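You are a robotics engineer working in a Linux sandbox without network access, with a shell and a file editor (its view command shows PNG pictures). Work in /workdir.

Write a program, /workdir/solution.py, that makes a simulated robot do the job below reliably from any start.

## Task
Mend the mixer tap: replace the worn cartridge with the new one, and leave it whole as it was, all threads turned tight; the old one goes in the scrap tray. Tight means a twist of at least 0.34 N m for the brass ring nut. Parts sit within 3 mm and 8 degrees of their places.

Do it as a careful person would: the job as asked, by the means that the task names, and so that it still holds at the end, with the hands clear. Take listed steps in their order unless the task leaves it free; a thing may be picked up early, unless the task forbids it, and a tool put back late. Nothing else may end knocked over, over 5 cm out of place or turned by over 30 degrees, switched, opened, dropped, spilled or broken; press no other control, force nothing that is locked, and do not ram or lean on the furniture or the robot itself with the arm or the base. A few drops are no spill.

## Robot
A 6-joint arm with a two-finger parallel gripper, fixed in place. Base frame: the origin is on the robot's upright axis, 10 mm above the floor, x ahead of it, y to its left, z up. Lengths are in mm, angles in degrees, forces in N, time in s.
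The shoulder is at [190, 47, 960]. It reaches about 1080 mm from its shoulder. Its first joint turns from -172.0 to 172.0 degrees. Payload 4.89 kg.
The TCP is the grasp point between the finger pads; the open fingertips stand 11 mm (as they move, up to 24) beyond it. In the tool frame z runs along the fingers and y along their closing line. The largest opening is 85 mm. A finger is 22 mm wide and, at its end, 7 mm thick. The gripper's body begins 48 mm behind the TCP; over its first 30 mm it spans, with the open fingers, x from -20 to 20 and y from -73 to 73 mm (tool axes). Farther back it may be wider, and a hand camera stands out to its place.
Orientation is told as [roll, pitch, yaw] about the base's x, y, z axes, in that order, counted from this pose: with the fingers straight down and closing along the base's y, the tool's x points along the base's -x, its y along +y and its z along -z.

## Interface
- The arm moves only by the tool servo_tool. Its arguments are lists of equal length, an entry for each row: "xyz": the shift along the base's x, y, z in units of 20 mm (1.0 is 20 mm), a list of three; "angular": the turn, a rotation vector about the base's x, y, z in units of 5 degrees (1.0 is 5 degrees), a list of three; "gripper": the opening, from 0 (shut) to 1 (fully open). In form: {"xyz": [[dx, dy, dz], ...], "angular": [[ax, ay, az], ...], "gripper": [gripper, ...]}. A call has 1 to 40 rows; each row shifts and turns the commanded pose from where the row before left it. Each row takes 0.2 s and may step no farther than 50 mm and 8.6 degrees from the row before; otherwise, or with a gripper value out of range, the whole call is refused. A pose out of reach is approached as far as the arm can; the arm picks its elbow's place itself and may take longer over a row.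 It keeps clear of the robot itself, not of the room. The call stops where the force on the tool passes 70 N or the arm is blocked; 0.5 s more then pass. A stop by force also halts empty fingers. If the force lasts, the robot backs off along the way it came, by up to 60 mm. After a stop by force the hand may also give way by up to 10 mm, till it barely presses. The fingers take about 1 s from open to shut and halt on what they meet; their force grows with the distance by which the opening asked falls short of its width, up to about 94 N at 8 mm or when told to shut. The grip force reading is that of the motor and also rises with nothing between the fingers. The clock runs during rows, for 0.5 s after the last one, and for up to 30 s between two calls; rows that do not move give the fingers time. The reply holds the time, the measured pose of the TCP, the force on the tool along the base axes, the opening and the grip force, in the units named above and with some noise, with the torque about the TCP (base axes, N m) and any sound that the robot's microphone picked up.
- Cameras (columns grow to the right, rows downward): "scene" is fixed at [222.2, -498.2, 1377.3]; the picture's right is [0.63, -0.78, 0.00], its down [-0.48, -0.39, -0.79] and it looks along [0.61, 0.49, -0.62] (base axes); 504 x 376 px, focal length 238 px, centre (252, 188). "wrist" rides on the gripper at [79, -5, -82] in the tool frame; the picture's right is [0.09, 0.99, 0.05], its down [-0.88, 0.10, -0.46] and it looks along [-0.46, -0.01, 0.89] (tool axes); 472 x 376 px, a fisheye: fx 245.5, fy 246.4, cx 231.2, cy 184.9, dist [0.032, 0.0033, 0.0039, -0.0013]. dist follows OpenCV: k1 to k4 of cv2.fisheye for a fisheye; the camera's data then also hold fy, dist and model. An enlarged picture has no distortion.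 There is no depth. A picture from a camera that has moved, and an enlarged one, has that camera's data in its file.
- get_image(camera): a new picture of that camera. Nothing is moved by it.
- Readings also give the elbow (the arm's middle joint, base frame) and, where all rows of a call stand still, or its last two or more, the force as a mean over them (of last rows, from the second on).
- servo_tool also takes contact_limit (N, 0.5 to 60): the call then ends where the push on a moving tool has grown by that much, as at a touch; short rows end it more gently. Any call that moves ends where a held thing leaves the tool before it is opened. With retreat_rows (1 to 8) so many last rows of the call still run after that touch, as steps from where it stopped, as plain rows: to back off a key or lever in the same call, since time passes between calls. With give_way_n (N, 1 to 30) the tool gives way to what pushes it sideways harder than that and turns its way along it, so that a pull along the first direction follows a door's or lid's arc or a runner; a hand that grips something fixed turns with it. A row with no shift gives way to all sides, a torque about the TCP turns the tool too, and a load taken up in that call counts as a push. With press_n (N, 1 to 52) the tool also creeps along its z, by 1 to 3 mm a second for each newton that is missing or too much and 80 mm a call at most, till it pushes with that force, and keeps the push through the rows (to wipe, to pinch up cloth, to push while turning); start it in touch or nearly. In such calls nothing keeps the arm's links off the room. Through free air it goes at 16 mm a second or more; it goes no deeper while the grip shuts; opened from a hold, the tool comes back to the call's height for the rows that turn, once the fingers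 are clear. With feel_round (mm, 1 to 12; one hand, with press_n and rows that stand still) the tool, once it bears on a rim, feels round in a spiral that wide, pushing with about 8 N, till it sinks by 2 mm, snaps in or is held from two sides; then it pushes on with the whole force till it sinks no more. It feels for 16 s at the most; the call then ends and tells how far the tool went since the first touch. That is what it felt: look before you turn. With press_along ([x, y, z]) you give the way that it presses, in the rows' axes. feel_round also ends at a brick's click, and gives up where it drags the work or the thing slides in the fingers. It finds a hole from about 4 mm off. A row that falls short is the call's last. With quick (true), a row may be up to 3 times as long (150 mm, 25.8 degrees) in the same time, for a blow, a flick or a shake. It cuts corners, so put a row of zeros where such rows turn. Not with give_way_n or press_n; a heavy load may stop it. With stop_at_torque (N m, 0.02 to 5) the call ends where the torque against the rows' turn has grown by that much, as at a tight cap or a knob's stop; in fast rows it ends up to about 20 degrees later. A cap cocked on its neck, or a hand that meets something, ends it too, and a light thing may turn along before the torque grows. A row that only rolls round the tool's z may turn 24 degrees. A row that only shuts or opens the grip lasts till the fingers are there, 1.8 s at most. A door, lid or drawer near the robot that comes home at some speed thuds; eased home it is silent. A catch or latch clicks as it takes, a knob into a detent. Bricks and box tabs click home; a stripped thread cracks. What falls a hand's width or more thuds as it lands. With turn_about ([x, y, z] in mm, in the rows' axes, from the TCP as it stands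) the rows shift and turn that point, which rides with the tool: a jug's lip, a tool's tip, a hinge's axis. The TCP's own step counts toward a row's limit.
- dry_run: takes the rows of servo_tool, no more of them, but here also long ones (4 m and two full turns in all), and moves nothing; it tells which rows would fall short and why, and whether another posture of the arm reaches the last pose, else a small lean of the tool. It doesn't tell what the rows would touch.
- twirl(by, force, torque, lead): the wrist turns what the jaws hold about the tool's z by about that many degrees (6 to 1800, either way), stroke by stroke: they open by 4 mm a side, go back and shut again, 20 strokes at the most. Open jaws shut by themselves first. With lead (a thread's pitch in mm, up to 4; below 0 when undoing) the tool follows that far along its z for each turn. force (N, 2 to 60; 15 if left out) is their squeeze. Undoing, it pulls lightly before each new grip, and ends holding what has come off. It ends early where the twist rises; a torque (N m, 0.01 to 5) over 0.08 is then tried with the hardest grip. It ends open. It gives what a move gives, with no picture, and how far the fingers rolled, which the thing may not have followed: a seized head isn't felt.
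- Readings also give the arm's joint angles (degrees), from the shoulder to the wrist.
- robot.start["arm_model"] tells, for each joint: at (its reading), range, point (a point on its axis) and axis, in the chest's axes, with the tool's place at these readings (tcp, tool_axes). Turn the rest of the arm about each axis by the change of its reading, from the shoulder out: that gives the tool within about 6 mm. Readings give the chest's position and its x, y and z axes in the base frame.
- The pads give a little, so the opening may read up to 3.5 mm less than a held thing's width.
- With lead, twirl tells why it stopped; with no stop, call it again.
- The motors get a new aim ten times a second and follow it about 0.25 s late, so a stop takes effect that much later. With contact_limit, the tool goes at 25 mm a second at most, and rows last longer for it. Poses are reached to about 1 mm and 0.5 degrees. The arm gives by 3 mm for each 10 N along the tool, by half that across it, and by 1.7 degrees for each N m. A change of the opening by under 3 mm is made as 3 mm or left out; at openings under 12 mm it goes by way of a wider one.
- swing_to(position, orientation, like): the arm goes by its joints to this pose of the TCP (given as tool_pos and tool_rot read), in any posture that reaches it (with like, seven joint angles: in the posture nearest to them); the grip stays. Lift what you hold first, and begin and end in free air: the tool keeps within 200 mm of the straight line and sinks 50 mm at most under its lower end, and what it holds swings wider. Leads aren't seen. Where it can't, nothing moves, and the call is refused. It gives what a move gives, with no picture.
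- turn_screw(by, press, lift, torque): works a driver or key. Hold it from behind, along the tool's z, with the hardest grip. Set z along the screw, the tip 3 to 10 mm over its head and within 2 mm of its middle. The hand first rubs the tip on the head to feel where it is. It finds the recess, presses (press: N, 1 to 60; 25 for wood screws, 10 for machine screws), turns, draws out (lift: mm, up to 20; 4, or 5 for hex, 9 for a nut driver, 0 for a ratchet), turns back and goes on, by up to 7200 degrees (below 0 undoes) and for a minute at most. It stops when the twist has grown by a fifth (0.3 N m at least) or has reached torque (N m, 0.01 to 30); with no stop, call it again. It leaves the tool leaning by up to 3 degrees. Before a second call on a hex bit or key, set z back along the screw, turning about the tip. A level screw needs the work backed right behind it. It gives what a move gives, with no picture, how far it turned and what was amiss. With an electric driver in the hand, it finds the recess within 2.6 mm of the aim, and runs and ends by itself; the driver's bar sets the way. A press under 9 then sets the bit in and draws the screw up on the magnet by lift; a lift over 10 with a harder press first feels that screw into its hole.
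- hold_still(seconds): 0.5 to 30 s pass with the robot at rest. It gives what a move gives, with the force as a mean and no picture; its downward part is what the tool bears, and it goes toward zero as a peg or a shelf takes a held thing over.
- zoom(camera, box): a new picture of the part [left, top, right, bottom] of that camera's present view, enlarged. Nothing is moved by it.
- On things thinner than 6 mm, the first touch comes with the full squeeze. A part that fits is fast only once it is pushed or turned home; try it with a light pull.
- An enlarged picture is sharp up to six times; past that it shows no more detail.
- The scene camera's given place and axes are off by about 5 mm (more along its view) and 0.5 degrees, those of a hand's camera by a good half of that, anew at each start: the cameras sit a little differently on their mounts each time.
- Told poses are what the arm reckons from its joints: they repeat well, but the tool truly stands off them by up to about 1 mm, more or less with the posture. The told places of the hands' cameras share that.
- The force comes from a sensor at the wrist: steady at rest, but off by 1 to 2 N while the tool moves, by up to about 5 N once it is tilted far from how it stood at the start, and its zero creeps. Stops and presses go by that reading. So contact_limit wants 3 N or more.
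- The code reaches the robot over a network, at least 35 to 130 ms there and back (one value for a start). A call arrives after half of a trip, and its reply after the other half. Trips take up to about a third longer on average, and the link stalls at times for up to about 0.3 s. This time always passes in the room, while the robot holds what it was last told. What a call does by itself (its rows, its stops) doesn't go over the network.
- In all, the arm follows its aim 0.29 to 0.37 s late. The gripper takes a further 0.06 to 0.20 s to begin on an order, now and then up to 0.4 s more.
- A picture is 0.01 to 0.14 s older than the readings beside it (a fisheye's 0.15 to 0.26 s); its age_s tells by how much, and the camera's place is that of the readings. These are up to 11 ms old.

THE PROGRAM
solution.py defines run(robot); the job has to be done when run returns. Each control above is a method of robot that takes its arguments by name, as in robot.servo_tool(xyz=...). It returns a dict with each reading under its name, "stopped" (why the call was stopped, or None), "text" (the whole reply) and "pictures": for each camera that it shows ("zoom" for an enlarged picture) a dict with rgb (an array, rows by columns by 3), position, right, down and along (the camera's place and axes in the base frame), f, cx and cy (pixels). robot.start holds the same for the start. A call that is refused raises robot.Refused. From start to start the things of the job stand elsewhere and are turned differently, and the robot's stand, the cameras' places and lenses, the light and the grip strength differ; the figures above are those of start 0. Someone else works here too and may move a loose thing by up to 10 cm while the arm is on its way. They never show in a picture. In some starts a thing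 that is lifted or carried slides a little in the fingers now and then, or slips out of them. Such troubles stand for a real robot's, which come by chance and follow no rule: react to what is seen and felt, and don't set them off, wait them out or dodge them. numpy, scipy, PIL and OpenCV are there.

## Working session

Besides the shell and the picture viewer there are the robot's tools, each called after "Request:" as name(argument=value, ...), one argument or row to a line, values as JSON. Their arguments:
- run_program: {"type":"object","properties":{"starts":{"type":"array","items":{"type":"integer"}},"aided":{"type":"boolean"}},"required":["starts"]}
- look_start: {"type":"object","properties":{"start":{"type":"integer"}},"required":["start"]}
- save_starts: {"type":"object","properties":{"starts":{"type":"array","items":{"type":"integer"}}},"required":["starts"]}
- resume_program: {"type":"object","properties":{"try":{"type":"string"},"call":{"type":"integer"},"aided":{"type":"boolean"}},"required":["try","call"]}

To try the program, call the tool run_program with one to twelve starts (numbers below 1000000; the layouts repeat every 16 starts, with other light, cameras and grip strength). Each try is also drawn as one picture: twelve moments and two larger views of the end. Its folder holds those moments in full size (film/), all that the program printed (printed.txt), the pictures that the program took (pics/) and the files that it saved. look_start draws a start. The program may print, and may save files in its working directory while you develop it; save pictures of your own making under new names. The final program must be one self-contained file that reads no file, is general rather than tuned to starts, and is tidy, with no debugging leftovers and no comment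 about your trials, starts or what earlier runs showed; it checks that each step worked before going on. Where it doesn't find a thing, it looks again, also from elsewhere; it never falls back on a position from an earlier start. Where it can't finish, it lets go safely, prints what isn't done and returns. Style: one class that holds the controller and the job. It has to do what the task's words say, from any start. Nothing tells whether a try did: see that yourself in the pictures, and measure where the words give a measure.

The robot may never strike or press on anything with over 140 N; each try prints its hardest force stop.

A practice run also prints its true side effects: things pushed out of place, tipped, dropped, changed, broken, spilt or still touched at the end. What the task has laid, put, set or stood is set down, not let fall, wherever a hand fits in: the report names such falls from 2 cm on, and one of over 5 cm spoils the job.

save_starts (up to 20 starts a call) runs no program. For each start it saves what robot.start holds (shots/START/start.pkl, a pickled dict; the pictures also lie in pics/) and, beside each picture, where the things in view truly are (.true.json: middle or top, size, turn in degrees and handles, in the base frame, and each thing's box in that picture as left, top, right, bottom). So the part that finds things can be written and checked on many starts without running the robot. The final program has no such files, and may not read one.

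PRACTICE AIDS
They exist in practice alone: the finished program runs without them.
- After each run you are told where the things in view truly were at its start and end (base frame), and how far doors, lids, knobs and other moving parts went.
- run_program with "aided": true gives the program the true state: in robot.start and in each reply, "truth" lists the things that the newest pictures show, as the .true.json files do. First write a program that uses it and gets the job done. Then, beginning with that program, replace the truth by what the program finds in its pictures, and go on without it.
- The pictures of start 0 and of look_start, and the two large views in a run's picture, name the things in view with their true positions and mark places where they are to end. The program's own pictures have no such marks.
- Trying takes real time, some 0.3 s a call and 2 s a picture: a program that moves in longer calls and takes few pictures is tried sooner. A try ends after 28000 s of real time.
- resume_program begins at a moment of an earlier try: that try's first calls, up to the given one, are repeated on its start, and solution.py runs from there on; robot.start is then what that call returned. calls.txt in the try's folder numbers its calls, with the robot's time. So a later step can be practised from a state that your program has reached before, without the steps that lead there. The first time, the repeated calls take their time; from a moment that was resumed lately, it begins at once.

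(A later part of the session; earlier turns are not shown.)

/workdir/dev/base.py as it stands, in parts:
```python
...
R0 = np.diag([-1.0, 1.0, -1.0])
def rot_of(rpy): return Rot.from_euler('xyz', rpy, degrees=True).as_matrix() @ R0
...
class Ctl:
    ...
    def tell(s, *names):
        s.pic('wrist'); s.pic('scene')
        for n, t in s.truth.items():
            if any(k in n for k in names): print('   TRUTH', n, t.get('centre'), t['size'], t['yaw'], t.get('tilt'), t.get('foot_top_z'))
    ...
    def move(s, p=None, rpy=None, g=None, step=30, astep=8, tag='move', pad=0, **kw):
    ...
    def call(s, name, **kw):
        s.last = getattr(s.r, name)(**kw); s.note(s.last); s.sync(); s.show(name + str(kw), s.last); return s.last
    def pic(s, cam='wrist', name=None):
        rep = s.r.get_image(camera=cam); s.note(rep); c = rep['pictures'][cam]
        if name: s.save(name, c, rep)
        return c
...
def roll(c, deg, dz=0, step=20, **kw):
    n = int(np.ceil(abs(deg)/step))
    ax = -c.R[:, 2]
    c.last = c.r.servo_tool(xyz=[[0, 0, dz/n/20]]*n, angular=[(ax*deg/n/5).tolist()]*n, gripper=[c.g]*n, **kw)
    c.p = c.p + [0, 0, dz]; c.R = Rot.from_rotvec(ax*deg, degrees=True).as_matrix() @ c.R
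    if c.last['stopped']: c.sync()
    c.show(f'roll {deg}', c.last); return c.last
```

Request:
resume_program(
  try="runs/011_start0",
  call=156,
  aided=true,
)

```text
start 0: the program ran to its end; ended at 466 s after 141 calls; force stops 0; side effects: none; picture: runs/012_start0/film.png
truly, at the start (base frame, mm): new cartridge middle [933.0, -264.0, 788.0], turned -32.0 degrees; chrome dome middle [888.0, -180.0, 844.0], turned -86.0 degrees; tap lever middle [857.0, -182.0, 883.0], turned -86.0 degrees; scrap top [815.0, 5.0, 756.0], turned -78.0 degrees
truly, at the end (base frame, mm): chrome dome middle [888.0, -180.0, 844.0], turned -86.0 degrees; tap lever middle [857.0, -182.0, 883.0], turned -87.0 degrees; worn cartridge middle [815.0, 4.0, 792.0], turned -86.0 degrees; scrap top [815.0, 5.0, 756.0], turned -78.0 degrees; toilet brush middle [1041.0, -400.0, 936.0], turned -125.0 degrees; scrap tray middle [815.0, 5.0, 766.0], turned -78.0 degrees; leaflet middle [1138.0, -80.0, 870.0], turned -93.0 degrees
move[ 739.  -281.   773.6] | t 443.0 [739.4, -280.8, 774.1] [0.2, -0.1, 3.3] F [0.0, 1.0, 0.1] T [-0.13, -0.03, 0.01] g 70.3 0.2 j6 -36.4  
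move[ 739.  -281.   773.6] | t 444.8 [739.2, -281.1, 774.0] [0.1, -0.1, 3.3] F [0.2, 0.2, 0.1] T [-0.13, 0.01, 0.03] g 44.0 87.5 j6 -36.3  ['mean force: [0.05, 0.31, 0.4]']
move[ 739. -281.  930.] | t 446.8 [738.9, -280.7, 930.3] [0.2, -0.1, 3.3] F [0.1, 0.7, -1.5] T [-0.11, -0.03, 0.0] g 44.0 87.6 j6 -36.3  
move[ 888.  -179.7  930. ] | t 449.0 [888.1, -179.2, 930.5] [0.2, -0.1, 3.3] F [0.2, 0.6, -0.7] T [-0.11, -0.01, 0.02] g 44.0 87.7 j6 -24.7  
move[ 888.  -179.7  880. ] | t 453.1 [888.2, -179.3, 890.3] [0.2, -0.1, 3.3] F [-0.1, 0.4, 0.8] T [-0.12, -0.02, 0.02] g 44.0 88.0 j6 -24.7 STOP stopped in row 17: the force on the tool changed by as much as was asked; the commanded pose now lies on the r 
move[ 888.  -179.7  888.3] | t 454.5 [888.2, -179.3, 890.2] [0.2, -0.2, 3.3] F [-0.3, 0.6, 3.7] T [-0.12, 0.01, 0.02] g 44.0 87.4 j6 -24.7  ['mean force: [-0.27, 0.66, 3.69]']
move[ 888.  -179.7  886.3] | t 455.9 [888.2, -179.3, 890.2] [0.1, -0.2, 3.3] F [-0.7, 0.9, 7.3] T [-0.13, 0.03, 0.02] g 44.0 88.4 j6 -24.7  ['mean force: [-0.76, 0.81, 7.06]']
move[ 888.  -179.7  884.3] | t 457.3 [888.2, -179.4, 890.1] [0.1, -0.3, 3.3] F [-1.4, 1.1, 10.5] T [-0.12, 0.04, 0.02] g 44.0 87.8 j6 -24.7  ['mean force: [-1.4, 1.01, 10.51]']
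move[ 888.  -179.7  882.3] | t 458.7 [888.3, -179.5, 890.0] [0.1, -0.3, 3.3] F [-2.2, 1.1, 13.8] T [-0.08, 0.03, 0.04] g 44.0 88.0 j6 -24.7  ['mean force: [-2.06, 1.29, 13.91]']
move[ 888.  -179.7  880.3] | t 460.1 [887.7, -179.4, 889.2] [0.2, -0.2, 3.3] F [-3.9, 1.5, 16.1] T [-0.01, 0.15, 0.02] g 44.0 87.7 j6 -24.7  ['mean force: [-3.93, 1.55, 16.44]', 'heard: snap']
move[ 888.  -179.7  878.3] | t 461.5 [887.7, -179.4, 889.2] [0.2, -0.2, 3.3] F [-2.2, 1.5, 19.5] T [-0.03, 0.25, 0.02] g 44.0 87.6 j6 -24.7  ['mean force: [-2.47, 1.43, 19.37]']
move[ 888.  -179.7  878.3] | t 463.7 [887.7, -179.4, 889.1] [0.2, -0.2, 3.3] F [0.3, 0.4, 0.2] T [-0.08, 0.03, 0.01] g 70.7 0.1 j6 -24.7  ['mean force: [0.26, 0.52, 0.21]']
move[ 888.  -179.7  980. ] | t 465.3 [888.0, -179.2, 979.7] [0.2, -0.2, 3.3] F [0.2, 0.5, -0.6] T [-0.08, 0.01, 0.01] g 70.7 0.1 j6 -24.7  
   TRUTH new cartridge [888.0, -180.0, 851.0] [38.0, 34.0, 72.0] -87.0 0 [815.0, 887.0]
   TRUTH chrome dome [888.0, -180.0, 844.0] [51.0, 51.0, 38.0] -86.0 0 [825.0, 863.0]
   TRUTH tap lever [857.0, -182.0, 883.0] [44.0, 106.0, 33.0] -87.0 0 [867.0, 900.0]
```

```bash
cd /workdir; d=runs/012_start0; tail -1 $d/calls.txt; sed -n '1,16p;22,31p' $d/printed.txt | cut -c1-250
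```

```text
297 465.5 s get_image
   tz [ 0.01 -0.17  0.08 -0.27 -0.38 -0.25] mean -0.16 long [0.25, -1.42, 0.07] [0.0, 0.5, -70.5] 45.1 86.2 []
   tz [ 0.17 -0.22 -0.28  0.12 -0.26  0.21] mean -0.04 long [-0.13, -0.97, 0.2] [-0.1, 0.5, -72.1] 45.1 84.7 []
   tz [ 0.42 -0.06  0.31  0.22  0.21  0.07] mean 0.19 long [-0.45, 0.73, 0.13] [0.0, 0.5, -74.1] 45.1 85.6 []
   tz [ 0.51  0.35  0.07  0.21 -0.12 -0.15] mean 0.14 long [-0.5, 0.39, 0.26] [0.0, 0.6, -76.0] 45.1 85.0 []
   tz [0.58 0.35 0.47 0.38 0.06 0.22] mean 0.34 long [0.15, -1.42, 0.15] [-0.1, 0.5, -77.9] 45.1 85.5 []
   tz [0.69 0.39 0.46 0.41 0.07 0.35] mean 0.4 long [0.3, -0.53, 0.11] [-0.1, 0.5, -79.8] 45.1 85.3 []
   tz [0.67 0.36 0.38 0.21 0.45 0.44] mean 0.42 long [-0.31, -1.05, 0.43] [-0.1, 0.5, -81.8] 45.1 85.6 []
   tz [0.67 0.59 0.5  0.43 0.37 0.35] mean 0.49 long [-0.3, -1.8, 0.51] [-0.1, 0.4, -83.7] 45.5 86.1 []
   tz [0.67 0.56 0.39 0.36 0.51 0.5 ] mean 0.5 long [-0.28, -0.23, 0.48] [0.0, 0.4, -85.5] 45.5 86.2 []
   TRUTH brass ring nut [888.0, -180.0, 842.0] [46.0, 46.0, 26.0] -161.0 0 [829.0, 855.0]
   tz [0.97 0.83 0.62 0.57 0.51 0.6 ] mean 0.68 long [-0.48, -1.35, 0.54] [-0.1, 0.4, -95.2] 45.5 87.9 []
   tz [1.18 0.65 0.42 0.34 0.34 0.33] mean 0.54 long [-0.62, -1.67, 0.25] [0.0, 0.5, -105.8] 45.9 89.8 []
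   tz [ 0.85  0.26  0.12 -0.13 -0.19 -0.25] mean 0.11 long [-0.15, 0.08, -0.24] [0.0, 0.1, -116.8] 45.5 89.2 []
   tz [1.31 0.6  0.59 0.32 0.56 0.57] mean 0.66 long [0.78, 1.6, 0.58] [-0.2, 0.2, -125.5] 45.5 88.5 []
   TRUTH brass ring nut [888.0, -180.0, 842.0] [46.0, 46.0, 26.0] -178.0 0 [829.0, 855.0]
move[ 887.6 -179.   853.3] | t 406.9 [888.0, -178.8, 852.3] [-0.2, 0.2, -125.4] F [0.2, 0.6, 0.0] T [-0.08, 0.02, 0.01] g 70.3 0.7 j6 104.0  ['mean force: [0.46, 1.04, -0.45]']
move[ 888.  -179.7  930. ] | t 420.0 [887.5, -178.5, 929.7] [0.2, -0.1, 3.4] F [0.0, 1.3, -0.7] T [-0.2, -0.02, 0.03] g 50.7 87.1 j6 -24.7  
move[ 888.  -179.7  845. ] | t 426.5 [887.7, -179.3, 853.1] [0.3, -0.3, 3.3] F [-0.9, -0.3, -1.5] T [-0.13, 0.0, 0.05] g 50.7 87.1 j6 -24.8 STOP stopped in row 29: the force on the tool changed by as much as was asked; the commanded pose now lies on 
move[ 888.  -179.7  851.1] | t 427.9 [887.7, -179.3, 853.1] [0.2, -0.1, 3.4] F [-5.4, -3.3, 3.0] T [0.49, -0.26, -0.02] g 50.7 86.5 j6 -24.8  ['mean force: [-3.91, -1.48, 2.0]']
move[ 888.  -179.7  849.1] | t 429.3 [887.7, -179.4, 853.1] [0.3, -0.1, 3.3] F [-4.0, 0.3, 6.1] T [-0.35, 0.25, 0.09] g 50.7 87.0 j6 -24.8  ['mean force: [-4.64, -1.51, 5.53]']
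move[ 888.  -179.7  847.1] | t 430.7 [887.4, -179.5, 852.4] [0.1, -0.1, 3.3] F [-4.7, 4.9, 6.0] T [-2.12, 0.13, 0.32] g 50.7 87.3 j6 -24.7  ['mean force: [-5.27, -0.98, 8.0]']
move[ 888.  -179.7  845.1] | t 432.1 [887.6, -179.3, 851.2] [-0.1, -0.1, 3.3] F [-5.2, -9.1, 7.4] T [-0.15, 0.08, -0.1] g 50.7 87.1 j6 -24.7  ['mean force: [-5.55, -0.94, 9.51]']
move[ 888.  -179.7  843.1] | t 433.5 [887.2, -179.3, 849.8] [0.0, 0.0, 3.3] F [-8.3, 2.4, 11.8] T [0.97, 0.05, -0.18] g 50.7 86.9 j6 -24.7  ['mean force: [-8.31, 1.09, 12.19]']
move[ 888.  -179.7  841.1] | t 434.9 [887.4, -179.4, 848.7] [0.1, -0.1, 3.3] F [-8.5, -0.2, 12.9] T [-1.11, 0.22, 0.15] g 50.7 86.9 j6 -24.7  ['mean force: [-8.7, 1.42, 13.93]']
   TRUTH chrome dome [888.0, -180.0, 844.0] [51.0, 51.0, 38.0] -86.0 0 [825.0, 863.0]
move[ 888.  -179.7  841.1] | t 437.4 [887.1, -179.5, 847.3] [0.2, -0.1, 3.3] F [-0.1, 0.5, 0.0] T [-0.09, -0.03, 0.01] g 70.3 0.2 j6 -24.7  ['mean force: [-0.18, 0.36, -0.08]']
```

```bash
cd /workdir; grep heard runs/012_start0/printed.txt runs/011_start0/printed.txt | sed 's/STOP.*\[/[/' | cut -c1-260; grep -n "260.3" runs/011_start0/calls.txt
cat > dev/e10.py <<'EOF'
def run(robot):
    c = Ctl(robot)
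    T = np.array([887.8, -179.4, 853])
    show = c.show
    def tq(tag, n=5):
        rs = [robot.hold_still(seconds=0.5) for _ in range(n)]
        v = np.array([r['torque'] for r in rs]); r = rs[-1]
        print(tag, 'tz', v[:, 2], 'sd', v.std(0).round(2), r['mean force'], r['tool_pos'], r['tool_rot'], r['grip_width'], r['grip_force'])
    c.show = lambda tag, rep: ('heard' in rep['text'] or rep['stopped']) and show(tag, rep)
    c.move(T, [0, 0, 120])
    for g in (44, 41, 38, 0):
        c.move(g=56); c.move(g=g); tq(f'g{g}')
    c.move(g=56); c.move(g=42)
    roll(c, -240, -0.8, step=6, stop_at_torque=0.15); c.tell('nut')
    tq('seat')
    for i in range(10):
        roll(c, -2); tq('step', 3); c.tell('nut')
    c.move(g=56); tq('open')
    c.call('twirl', by=40, force=40, torque=0.7, lead=1.5)
    c.tell('nut')
EOF
cat dev/base.py dev/e10.py > solution.py
```

```text
runs/012_start0/printed.txt:move[ 888.  -179.7  845. ] | t 426.5 [887.7, -179.3, 853.1] [0.3, -0.3, 3.3] F [-0.9, -0.3, -1.5] T [-0.13, 0.0, 0.05] g 50.7 87.1 j6 -24.8 ['heard: snap']
runs/012_start0/printed.txt:move[ 888.  -179.7  880.3] | t 460.1 [887.7, -179.4, 889.2] [0.2, -0.2, 3.3] F [-3.9, 1.5, 16.1] T [-0.01, 0.15, 0.02] g 44.0 87.7 j6 -24.7  ['mean force: [-3.93, 1.55, 16.44]', 'heard: snap']
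146:146 260.3 s servo_tool
```

Request:
resume_program(
  try="runs/011_start0",
  call=146,
  aided=true,
)

```text
start 0: the program ran to its end; ended at 382 s after 108 calls; force stops 0; side effects: the hand isn't clear of tp cartridge; picture: runs/013_start0/film.png
truly, at the start (base frame, mm): new cartridge middle [933.0, -264.0, 788.0], turned -32.0 degrees; chrome dome middle [888.0, -180.0, 844.0], turned -86.0 degrees; tap lever middle [857.0, -182.0, 883.0], turned -86.0 degrees; scrap top [815.0, 5.0, 756.0], turned -78.0 degrees
truly, at the end (base frame, mm): new cartridge middle [888.0, -180.0, 851.0], turned -86.0 degrees; brass ring nut middle [888.0, -180.0, 842.0], turned -158.0 degrees; chrome dome middle [735.0, -92.0, 771.0], turned -86.0 degrees; tap lever middle [708.0, -283.0, 768.0], turned -86.0 degrees; worn cartridge middle [815.0, 4.0, 792.0], turned -86.0 degrees; scrap top [815.0, 5.0, 756.0], turned -78.0 degrees; scrap tray middle [815.0, 5.0, 766.0], turned -78.0 degrees; leaflet middle [1138.0, -80.0, 870.0], turned -93.0 degrees; toilet brush middle [1041.0, -400.0, 936.0], turned -125.0 degrees
ring nut [888.0, -180.0, 842.0] [46.0, 46.0, 26.0] -142.0 0 [829.0, 855.0]
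step tz [0.24 0.17 0.19] sd [0.07 0.12 0.03] [0.03, 0.33, 0.2] [887.6, -179.3, 852.0] [0.2, 0.0, -60.4] 45.5 27.1
   TRUTH brass ring nut [888.0, -180.0, 842.0] [46.0, 46.0, 26.0] -144.0 0 [829.0, 855.0]
step tz [0.31 0.3  0.22] sd [0.01 0.07 0.04] [-0.05, 0.39, 0.5] [887.6, -179.3, 852.0] [0.1, 0.0, -62.6] 45.5 25.7
   TRUTH brass ring nut [888.0, -180.0, 842.0] [46.0, 46.0, 26.0] -145.0 0 [829.0, 855.0]
step tz [0.34 0.24 0.2 ] sd [0.03 0.07 0.06] [-0.23, 1.17, 0.45] [887.5, -179.1, 852.0] [0.1, 0.0, -64.5] 45.1 24.7
   TRUTH brass ring nut [888.0, -180.0, 842.0] [46.0, 46.0, 26.0] -146.0 0 [829.0, 855.0]
step tz [0.41 0.32 0.22] sd [0.05 0.2  0.08] [0.26, -1.12, 0.77] [887.7, -179.4, 852.0] [0.1, 0.0, -66.6] 45.1 23.8
   TRUTH brass ring nut [888.0, -180.0, 842.0] [46.0, 46.0, 26.0] -147.0 0 [829.0, 855.0]
step tz [0.54 0.46 0.37] sd [0.07 0.13 0.07] [-0.03, 0.12, 0.5] [887.7, -179.4, 852.0] [0.1, 0.0, -68.3] 45.1 23.1
   TRUTH brass ring nut [888.0, -180.0, 842.0] [46.0, 46.0, 26.0] -148.0 0 [829.0, 855.0]
step tz [0.45 0.31 0.29] sd [0.06 0.04 0.07] [0.05, 0.14, 0.38] [887.7, -179.4, 852.0] [0.1, 0.0, -70.3] 45.1 23.3
   TRUTH brass ring nut [888.0, -180.0, 842.0] [46.0, 46.0, 26.0] -150.0 0 [829.0, 855.0]
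step tz [0.55 0.47 0.36] sd [0.07 0.28 0.08] [0.02, 0.32, 0.16] [887.7, -179.4, 852.0] [0.1, 0.0, -72.4] 45.1 22.7
   TRUTH brass ring nut [888.0, -180.0, 842.0] [46.0, 46.0, 26.0] -151.0 0 [829.0, 855.0]
step tz [0.58 0.35 0.29] sd [0.07 0.09 0.12] [0.2, 0.46, 0.14] [887.7, -179.3, 852.0] [0.0, 0.0, -74.4] 45.1 23.3
   TRUTH brass ring nut [888.0, -180.0, 842.0] [46.0, 46.0, 26.0] -152.0 0 [829.0, 855.0]
step tz [0.62 0.52 0.43] sd [0.03 0.11 0.08] [0.34, 0.34, 0.3] [887.7, -179.3, 852.0] [0.0, 0.0, -76.3] 45.1 23.4
   TRUTH brass ring nut [888.0, -180.0, 842.0] [46.0, 46.0, 26.0] -153.0 0 [829.0, 855.0]
open tz [ 0.   -0.01  0.   -0.02  0.  ] sd [0.02 0.01 0.01] [0.23, 0.4, -0.01] [887.7, -179.3, 852.0] [0.0, 0.0, -76.8] 56.2 0.0
twirl{'by': 40, 'force': 40, 'torque': 0.7, 'lead': 1.5} | t 381.6 [887.7, -179.2, 852.1] [0.0, 0.0, -78.6] F [0.3, 0.7, -0.1] T [-0.12, 0.02, 0.02] g 67.3 0.0 j6 57.3 STOP the twist at the wrist rose to the torque asked for ['mean force: [0.19, 0.66, -0.21]', 'fingers rolled: 0.0', 'strokes: 2', 'stopped: the twist at the wrist rose to the torque asked for']
   TRUTH brass ring nut [888.0, -180.0, 842.0] [46.0, 46.0, 26.0] -158.0 0 [829.0, 855.0]
```

```bash
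cd /workdir; head -12 runs/013_start0/printed.txt | cut -c1-250
```

```text
g44 tz [0.   0.01 0.   0.03 0.02] sd [0.04 0.09 0.01] [0.54, 0.29, 0.43] [888.1, -179.9, 853.1] [0.2, -0.3, 120.1] 45.5 23.6
g41 tz [0.01 0.01 0.05 0.04 0.04] sd [0.1  0.21 0.02] [0.24, 0.5, 0.51] [888.0, -179.8, 853.2] [0.2, -0.4, 120.1] 45.5 44.1
g38 tz [-0.03  0.03 -0.02  0.01 -0.01] sd [0.17 0.24 0.02] [0.35, 0.53, 0.66] [888.0, -179.7, 853.4] [0.2, -0.4, 120.0] 45.5 69.1
g0 tz [0.06 0.02 0.01 0.03 0.06] sd [0.14 0.15 0.02] [0.56, 0.71, 3.26] [887.8, -179.5, 853.6] [0.1, -0.4, 120.0] 45.5 87.5
roll -240 | t 308.8 [887.6, -179.3, 852.0] [0.2, 0.0, -57.5] F [-1.0, 1.0, 0.2] T [-0.07, 0.03, -0.17] g 45.5 26.7 j6 36.1 STOP stopped in row 31: the torque grew by the amount asked; the commanded pose is now the measured one 
   TRUTH brass ring nut [888.0, -180.0, 842.0] [46.0, 46.0, 26.0] -141.0 0 [829.0, 855.0]
seat tz [-0.12 -0.13 -0.11 -0.1  -0.08] sd [0.06 0.15 0.02] [0.23, -0.04, 0.44] [887.6, -179.3, 852.0] [0.2, 0.0, -57.2] 45.5 26.9
step tz [0.2  0.16 0.1 ] sd [0.04 0.13 0.04] [0.02, -0.04, 0.34] [887.6, -179.3, 852.0] [0.2, 0.0, -58.6] 45.5 26.2
   TRUTH brass ring nut [888.0, -180.0, 842.0] [46.0, 46.0, 26.0] -142.0 0 [829.0, 855.0]
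step tz [0.24 0.17 0.19] sd [0.07 0.12 0.03] [0.03, 0.33, 0.2] [887.6, -179.3, 852.0] [0.2, 0.0, -60.4] 45.5 27.1
   TRUTH brass ring nut [888.0, -180.0, 842.0] [46.0, 46.0, 26.0] -144.0 0 [829.0, 855.0]
step tz [0.31 0.3  0.22] sd [0.01 0.07 0.04] [-0.05, 0.39, 0.5] [887.6, -179.3, 852.0] [0.1, 0.0, -62.6] 45.5 25.7
```

```bash
cd /workdir; cat > dev/a1.py <<'EOF'
def reach(p, R):
    w = np.array(p) - R[:, 2]*142
    r = np.hypot(w[0]-60, w[1]); rr = np.sqrt(r*r - 134**2)
    a = np.arctan2(w[1], w[0]-60) - np.arctan2(134, rr); e = np.array([np.cos(a), np.sin(a), 0]); l = np.array([-e[1], e[0], 0])
    d = np.cross(R[:, 2], l); d /= np.linalg.norm(d)
    return np.hypot(rr - 100*d@e, w[2] - 100*d[2] - 960)
def reach(p, R):
    w = np.array(p) - R[:, 2]*242
    r = np.hypot(w[0]-60, w[1]); rr = np.sqrt(r*r - 134**2)
    a = np.arctan2(w[1], w[0]-60) - np.arctan2(134, rr); e = np.array([np.cos(a), np.sin(a), 0]); l = np.array([-e[1], e[0], 0])
    d = np.cross(R[:, 2], l); d /= np.linalg.norm(d)
    return np.hypot(rr - 100*d@e, w[2] - 100*d[2] - 960)
def run(robot):
    try: job(robot)
    except RuntimeError as e: print('GAVE UP', e)
def job(robot):
    c = Ctl(robot); show = c.show
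    c.show = lambda tag, rep: ('heard' in rep['text'] or 'out of reach' in rep['text'] or (rep['stopped'] and 'as much as was asked' not in rep['stopped'])) and show(tag, rep)
    def go(p, yaw=None, g=None, **kw):
        c.p = np.array(c.last['tool_pos']); c.R = rot_of(c.last['tool_rot'])
        if reach(p, R0) > 812: raise RuntimeError('reach')
        r = c.move(p, [0, 0, c.yaw if yaw is None else yaw], g, **kw)
        if yaw is not None: c.yaw = yaw
        if r['stopped'] and 'as much as' not in r['stopped']:
            robot.hold_still(seconds=2); c.pic(name='lost'); c.tell('lever', 'dome', 'cart', 'nut'); raise RuntimeError('stopped ' + r['stopped'])
        return r
    def st(n):
        c.pic(); t = c.truth[n]; p = np.array(t['centre'], float)
        if n == 'tap lever':
            a = np.radians(t['yaw'] + 90); p[:2] += (t['size'][1] - t['size'][0])/2*np.array([np.cos(a), np.sin(a)])
        return p, t
    def inhand(n, tag):
        p, t = st(n); d = rot_of(c.last['tool_rot']).T @ (p - c.last['tool_pos'])
        print('  hand', n, tag, d.round(1), 'yaw', round((t['yaw'] - c.last['tool_rot'][2] + 180) % 360 - 180), 'tilt', t['tilt'], 'g', c.last['grip_width'], 't', c.last['clock'])
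        return np.array(c.last['tool_pos']) - p
    D = c.truth['chrome dome']; T = np.array(D['centre']); L = c.truth['tap lever']; z0 = c.truth['new cartridge']['foot_top_z'][0]
    k = (L['foot_top_z'][1] - z0)/148; s = L['size'][1]/106; Y = L['yaw'] + 90; c.yaw = 0
    H = lambda h: z0 + h*k
    ex = np.array([np.cos(np.radians(Y)), np.sin(np.radians(Y))]); ey = np.array([-ex[1], ex[0]])
    at = lambda xy, z: [xy[0], xy[1], z]
    go(at(T[:2] - 90*ex, max(c.p[2], z0 + 330)), Y, step=45); c.pic(); c.pic('scene')
    print('clutter', [(n, int((np.array(t['centre'][:2]) - T[:2])@ex), int((np.array(t['centre'][:2]) - T[:2])@ey), t['size']) for n, t in c.truth.items() if 'centre' in t and n not in ('tap lever', 'chrome dome')])
    used = []
    def spot(n):
        best = None
        for a in range(-100, 40, 10):
            for b in range(-260, 261, 10):
                if abs(b) < 125*s: continue
                q = T[:2] + a*ex + b*ey
                cl = min([np.linalg.norm(q2 - t['centre'][:2]) - np.hypot(*t['size'][:2])/2 - (40 if t['size'][2] > 90 else 0) for m, t in c.truth.items() if 'centre' in t and m != 'leaflet' for q2 in (q, q - 70*ex)] + [np.linalg.norm(q - u) - 30 for u in used])
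                sc = min(cl, 60)*10 - np.hypot(a, b)
                if best is None or sc > best[0]: best = (sc, q)
        used.append(best[1])
        if n == 'tap lever': used.append(best[1] - 70*ex)
        return best[1]
    hi = H(178)
    place = {}
    def park(n, q, h):
        go(at(T, hi), step=8); inhand(n, 'lifted')
        go(at(q, hi), Y); inhand(n, 'carried')
        go(at(q, z0 + h + 12)); inhand(n, 'lowered')
        go(at(q, z0 + h - 10), step=2, contact_limit=4)
        c.move(g=c.last['grip_width'] + 18); place[n] = st(n)[0]
        go(at(q, hi))
    def fetch(n, h, w, yaw):
        for i in range(4):
            p, t = st(n)
            if np.linalg.norm(p - place[n]) > 3 or i == 0:
                if np.linalg.norm(p - place[n]) > 3: print('MOVED', n, i, (p - place[n]).round(), t['yaw'], 't', c.last['clock'])
                place[n] = p; go(at(p, hi), yaw(t), g=w + 20)
            else: break
        go(at(p, z0 + h)); p2, t = st(n)
        if np.linalg.norm(p - p2) > 3: print('MOVED LATE', n, (p2 - p).round()); go(at(p, hi)); return fetch(n, h, w, yaw)
        c.move(g=0); inhand(n, 'gripped')
        go(at(p, hi)); inhand(n, 'lifted')
    def over(n, yaw):
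        go(at(T, hi), yaw); d = inhand(n, 'carried')
        go(at(T + d, hi)); return d
    place['new cartridge'] = np.array(c.truth['new cartridge']['centre']); tray0 = c.truth['scrap']['top']
    go(at(T, H(200))); go(at(T, H(136)), g=44*s + 20); c.move(g=0); park('tap lever', spot('tap lever'), 21*k)
    go(at(T, hi), g=51*s + 18); go(at(T, H(80) + 21)); c.move(g=0); park('chrome dome', spot('chrome dome'), 7*k + 21)
    go(at(T, hi), g=46*s + 14); go(at(T, H(80) + 21))
    roll(c, c.last['joint angles'][-1] - 150)
    for i in range(8):
        c.move(g=46*s - 5); c.move(c.p + [0, 0, 1.5]); roll(c, 300, 1.2); c.move(pad=2)
        z = c.last['tool_pos'][2]; r = c.move(c.p + [0, 0, 5], pad=2)
        print('  undo', i, r['mean force'], round(r['tool_pos'][2] - z, 1), st('brass ring nut')[1]['foot_top_z'])
        if r['mean force'][2] > -3: break
        c.move(c.p + [0, 0, -6.5]); c.move(g=46*s + 12); roll(c, -300)
    c.yaw = c.last['tool_rot'][2]
    park('brass ring nut', spot('nut'), 3*k + 21)
    go(at(T, hi), g=45); go(at(T, H(101) + 24)); c.move(g=0); c.pic('scene'); print('tray', tray0, c.truth['scrap']['top'])
    park('worn cartridge', c.truth['scrap']['top'], 38*k + 28); print('tray', c.truth['scrap']['top'])
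    fetch('new cartridge', 38*k + 24, 26, lambda t: (t['yaw'] + 90 - Y + 90) % 180 - 90 + Y)
    d = over('new cartridge', Y); c.move(at(c.p, H(101) + 24 - 8), step=2, pad=2); inhand('new cartridge', 'in'); print(c.last['mean force'], c.last['tool_pos'][2] - H(101) - 24)
    c.move(c.p + [0, 0, 8]); c.move(g=45); go(at(T, hi))
    fetch('brass ring nut', 3*k + 21, 46*s, lambda t: Y)
    over('brass ring nut', Y); c.move(at(c.p, H(80) + 21), step=3, pad=2); inhand('brass ring nut', 'on'); print(c.last['mean force'], c.last['tool_pos'][2] - H(80) - 21)
    for i in range(8):
        c.move(g=46*s - 4)
        r = roll(c, c.last['joint angles'][-1] - 150, -0.8, step=8, stop_at_torque=0.2)
        c.move(g=46*s + 12)
        if r['stopped']: break
        roll(c, 300)
    c.call('twirl', by=40, force=40, torque=0.7, lead=1.5); c.g = c.last['grip_width']/85; c.yaw = c.last['tool_rot'][2]
    go(at(T, hi)); print('nut', st('brass ring nut')[1]['foot_top_z'])
    for n, h, w, hh, yaw in (('chrome dome', 7*k + 21, 51*s, H(80) + 21, lambda t: Y), ('tap lever', 21*k, 44*s, H(136), lambda t: t['yaw'] + 90)):
        fetch(n, h, w, yaw); over(n, Y); c.move(at(c.p, hh + 3), step=3)
        for i in range(12):
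            r = c.move(c.p + [0, 0, -3], pad=2)
            if 'snap' in r['text']: break
        c.move(at(c.p, c.last['tool_pos'][2])); c.move(g=w + 18); go(at(T, hi))
    go(at(T[:2] - 100*ex, z0 + 300)); c.tell('lever', 'dome'); print('DONE')
EOF
cat dev/base.py dev/a1.py > solution.py
```

```text
(no output)
```

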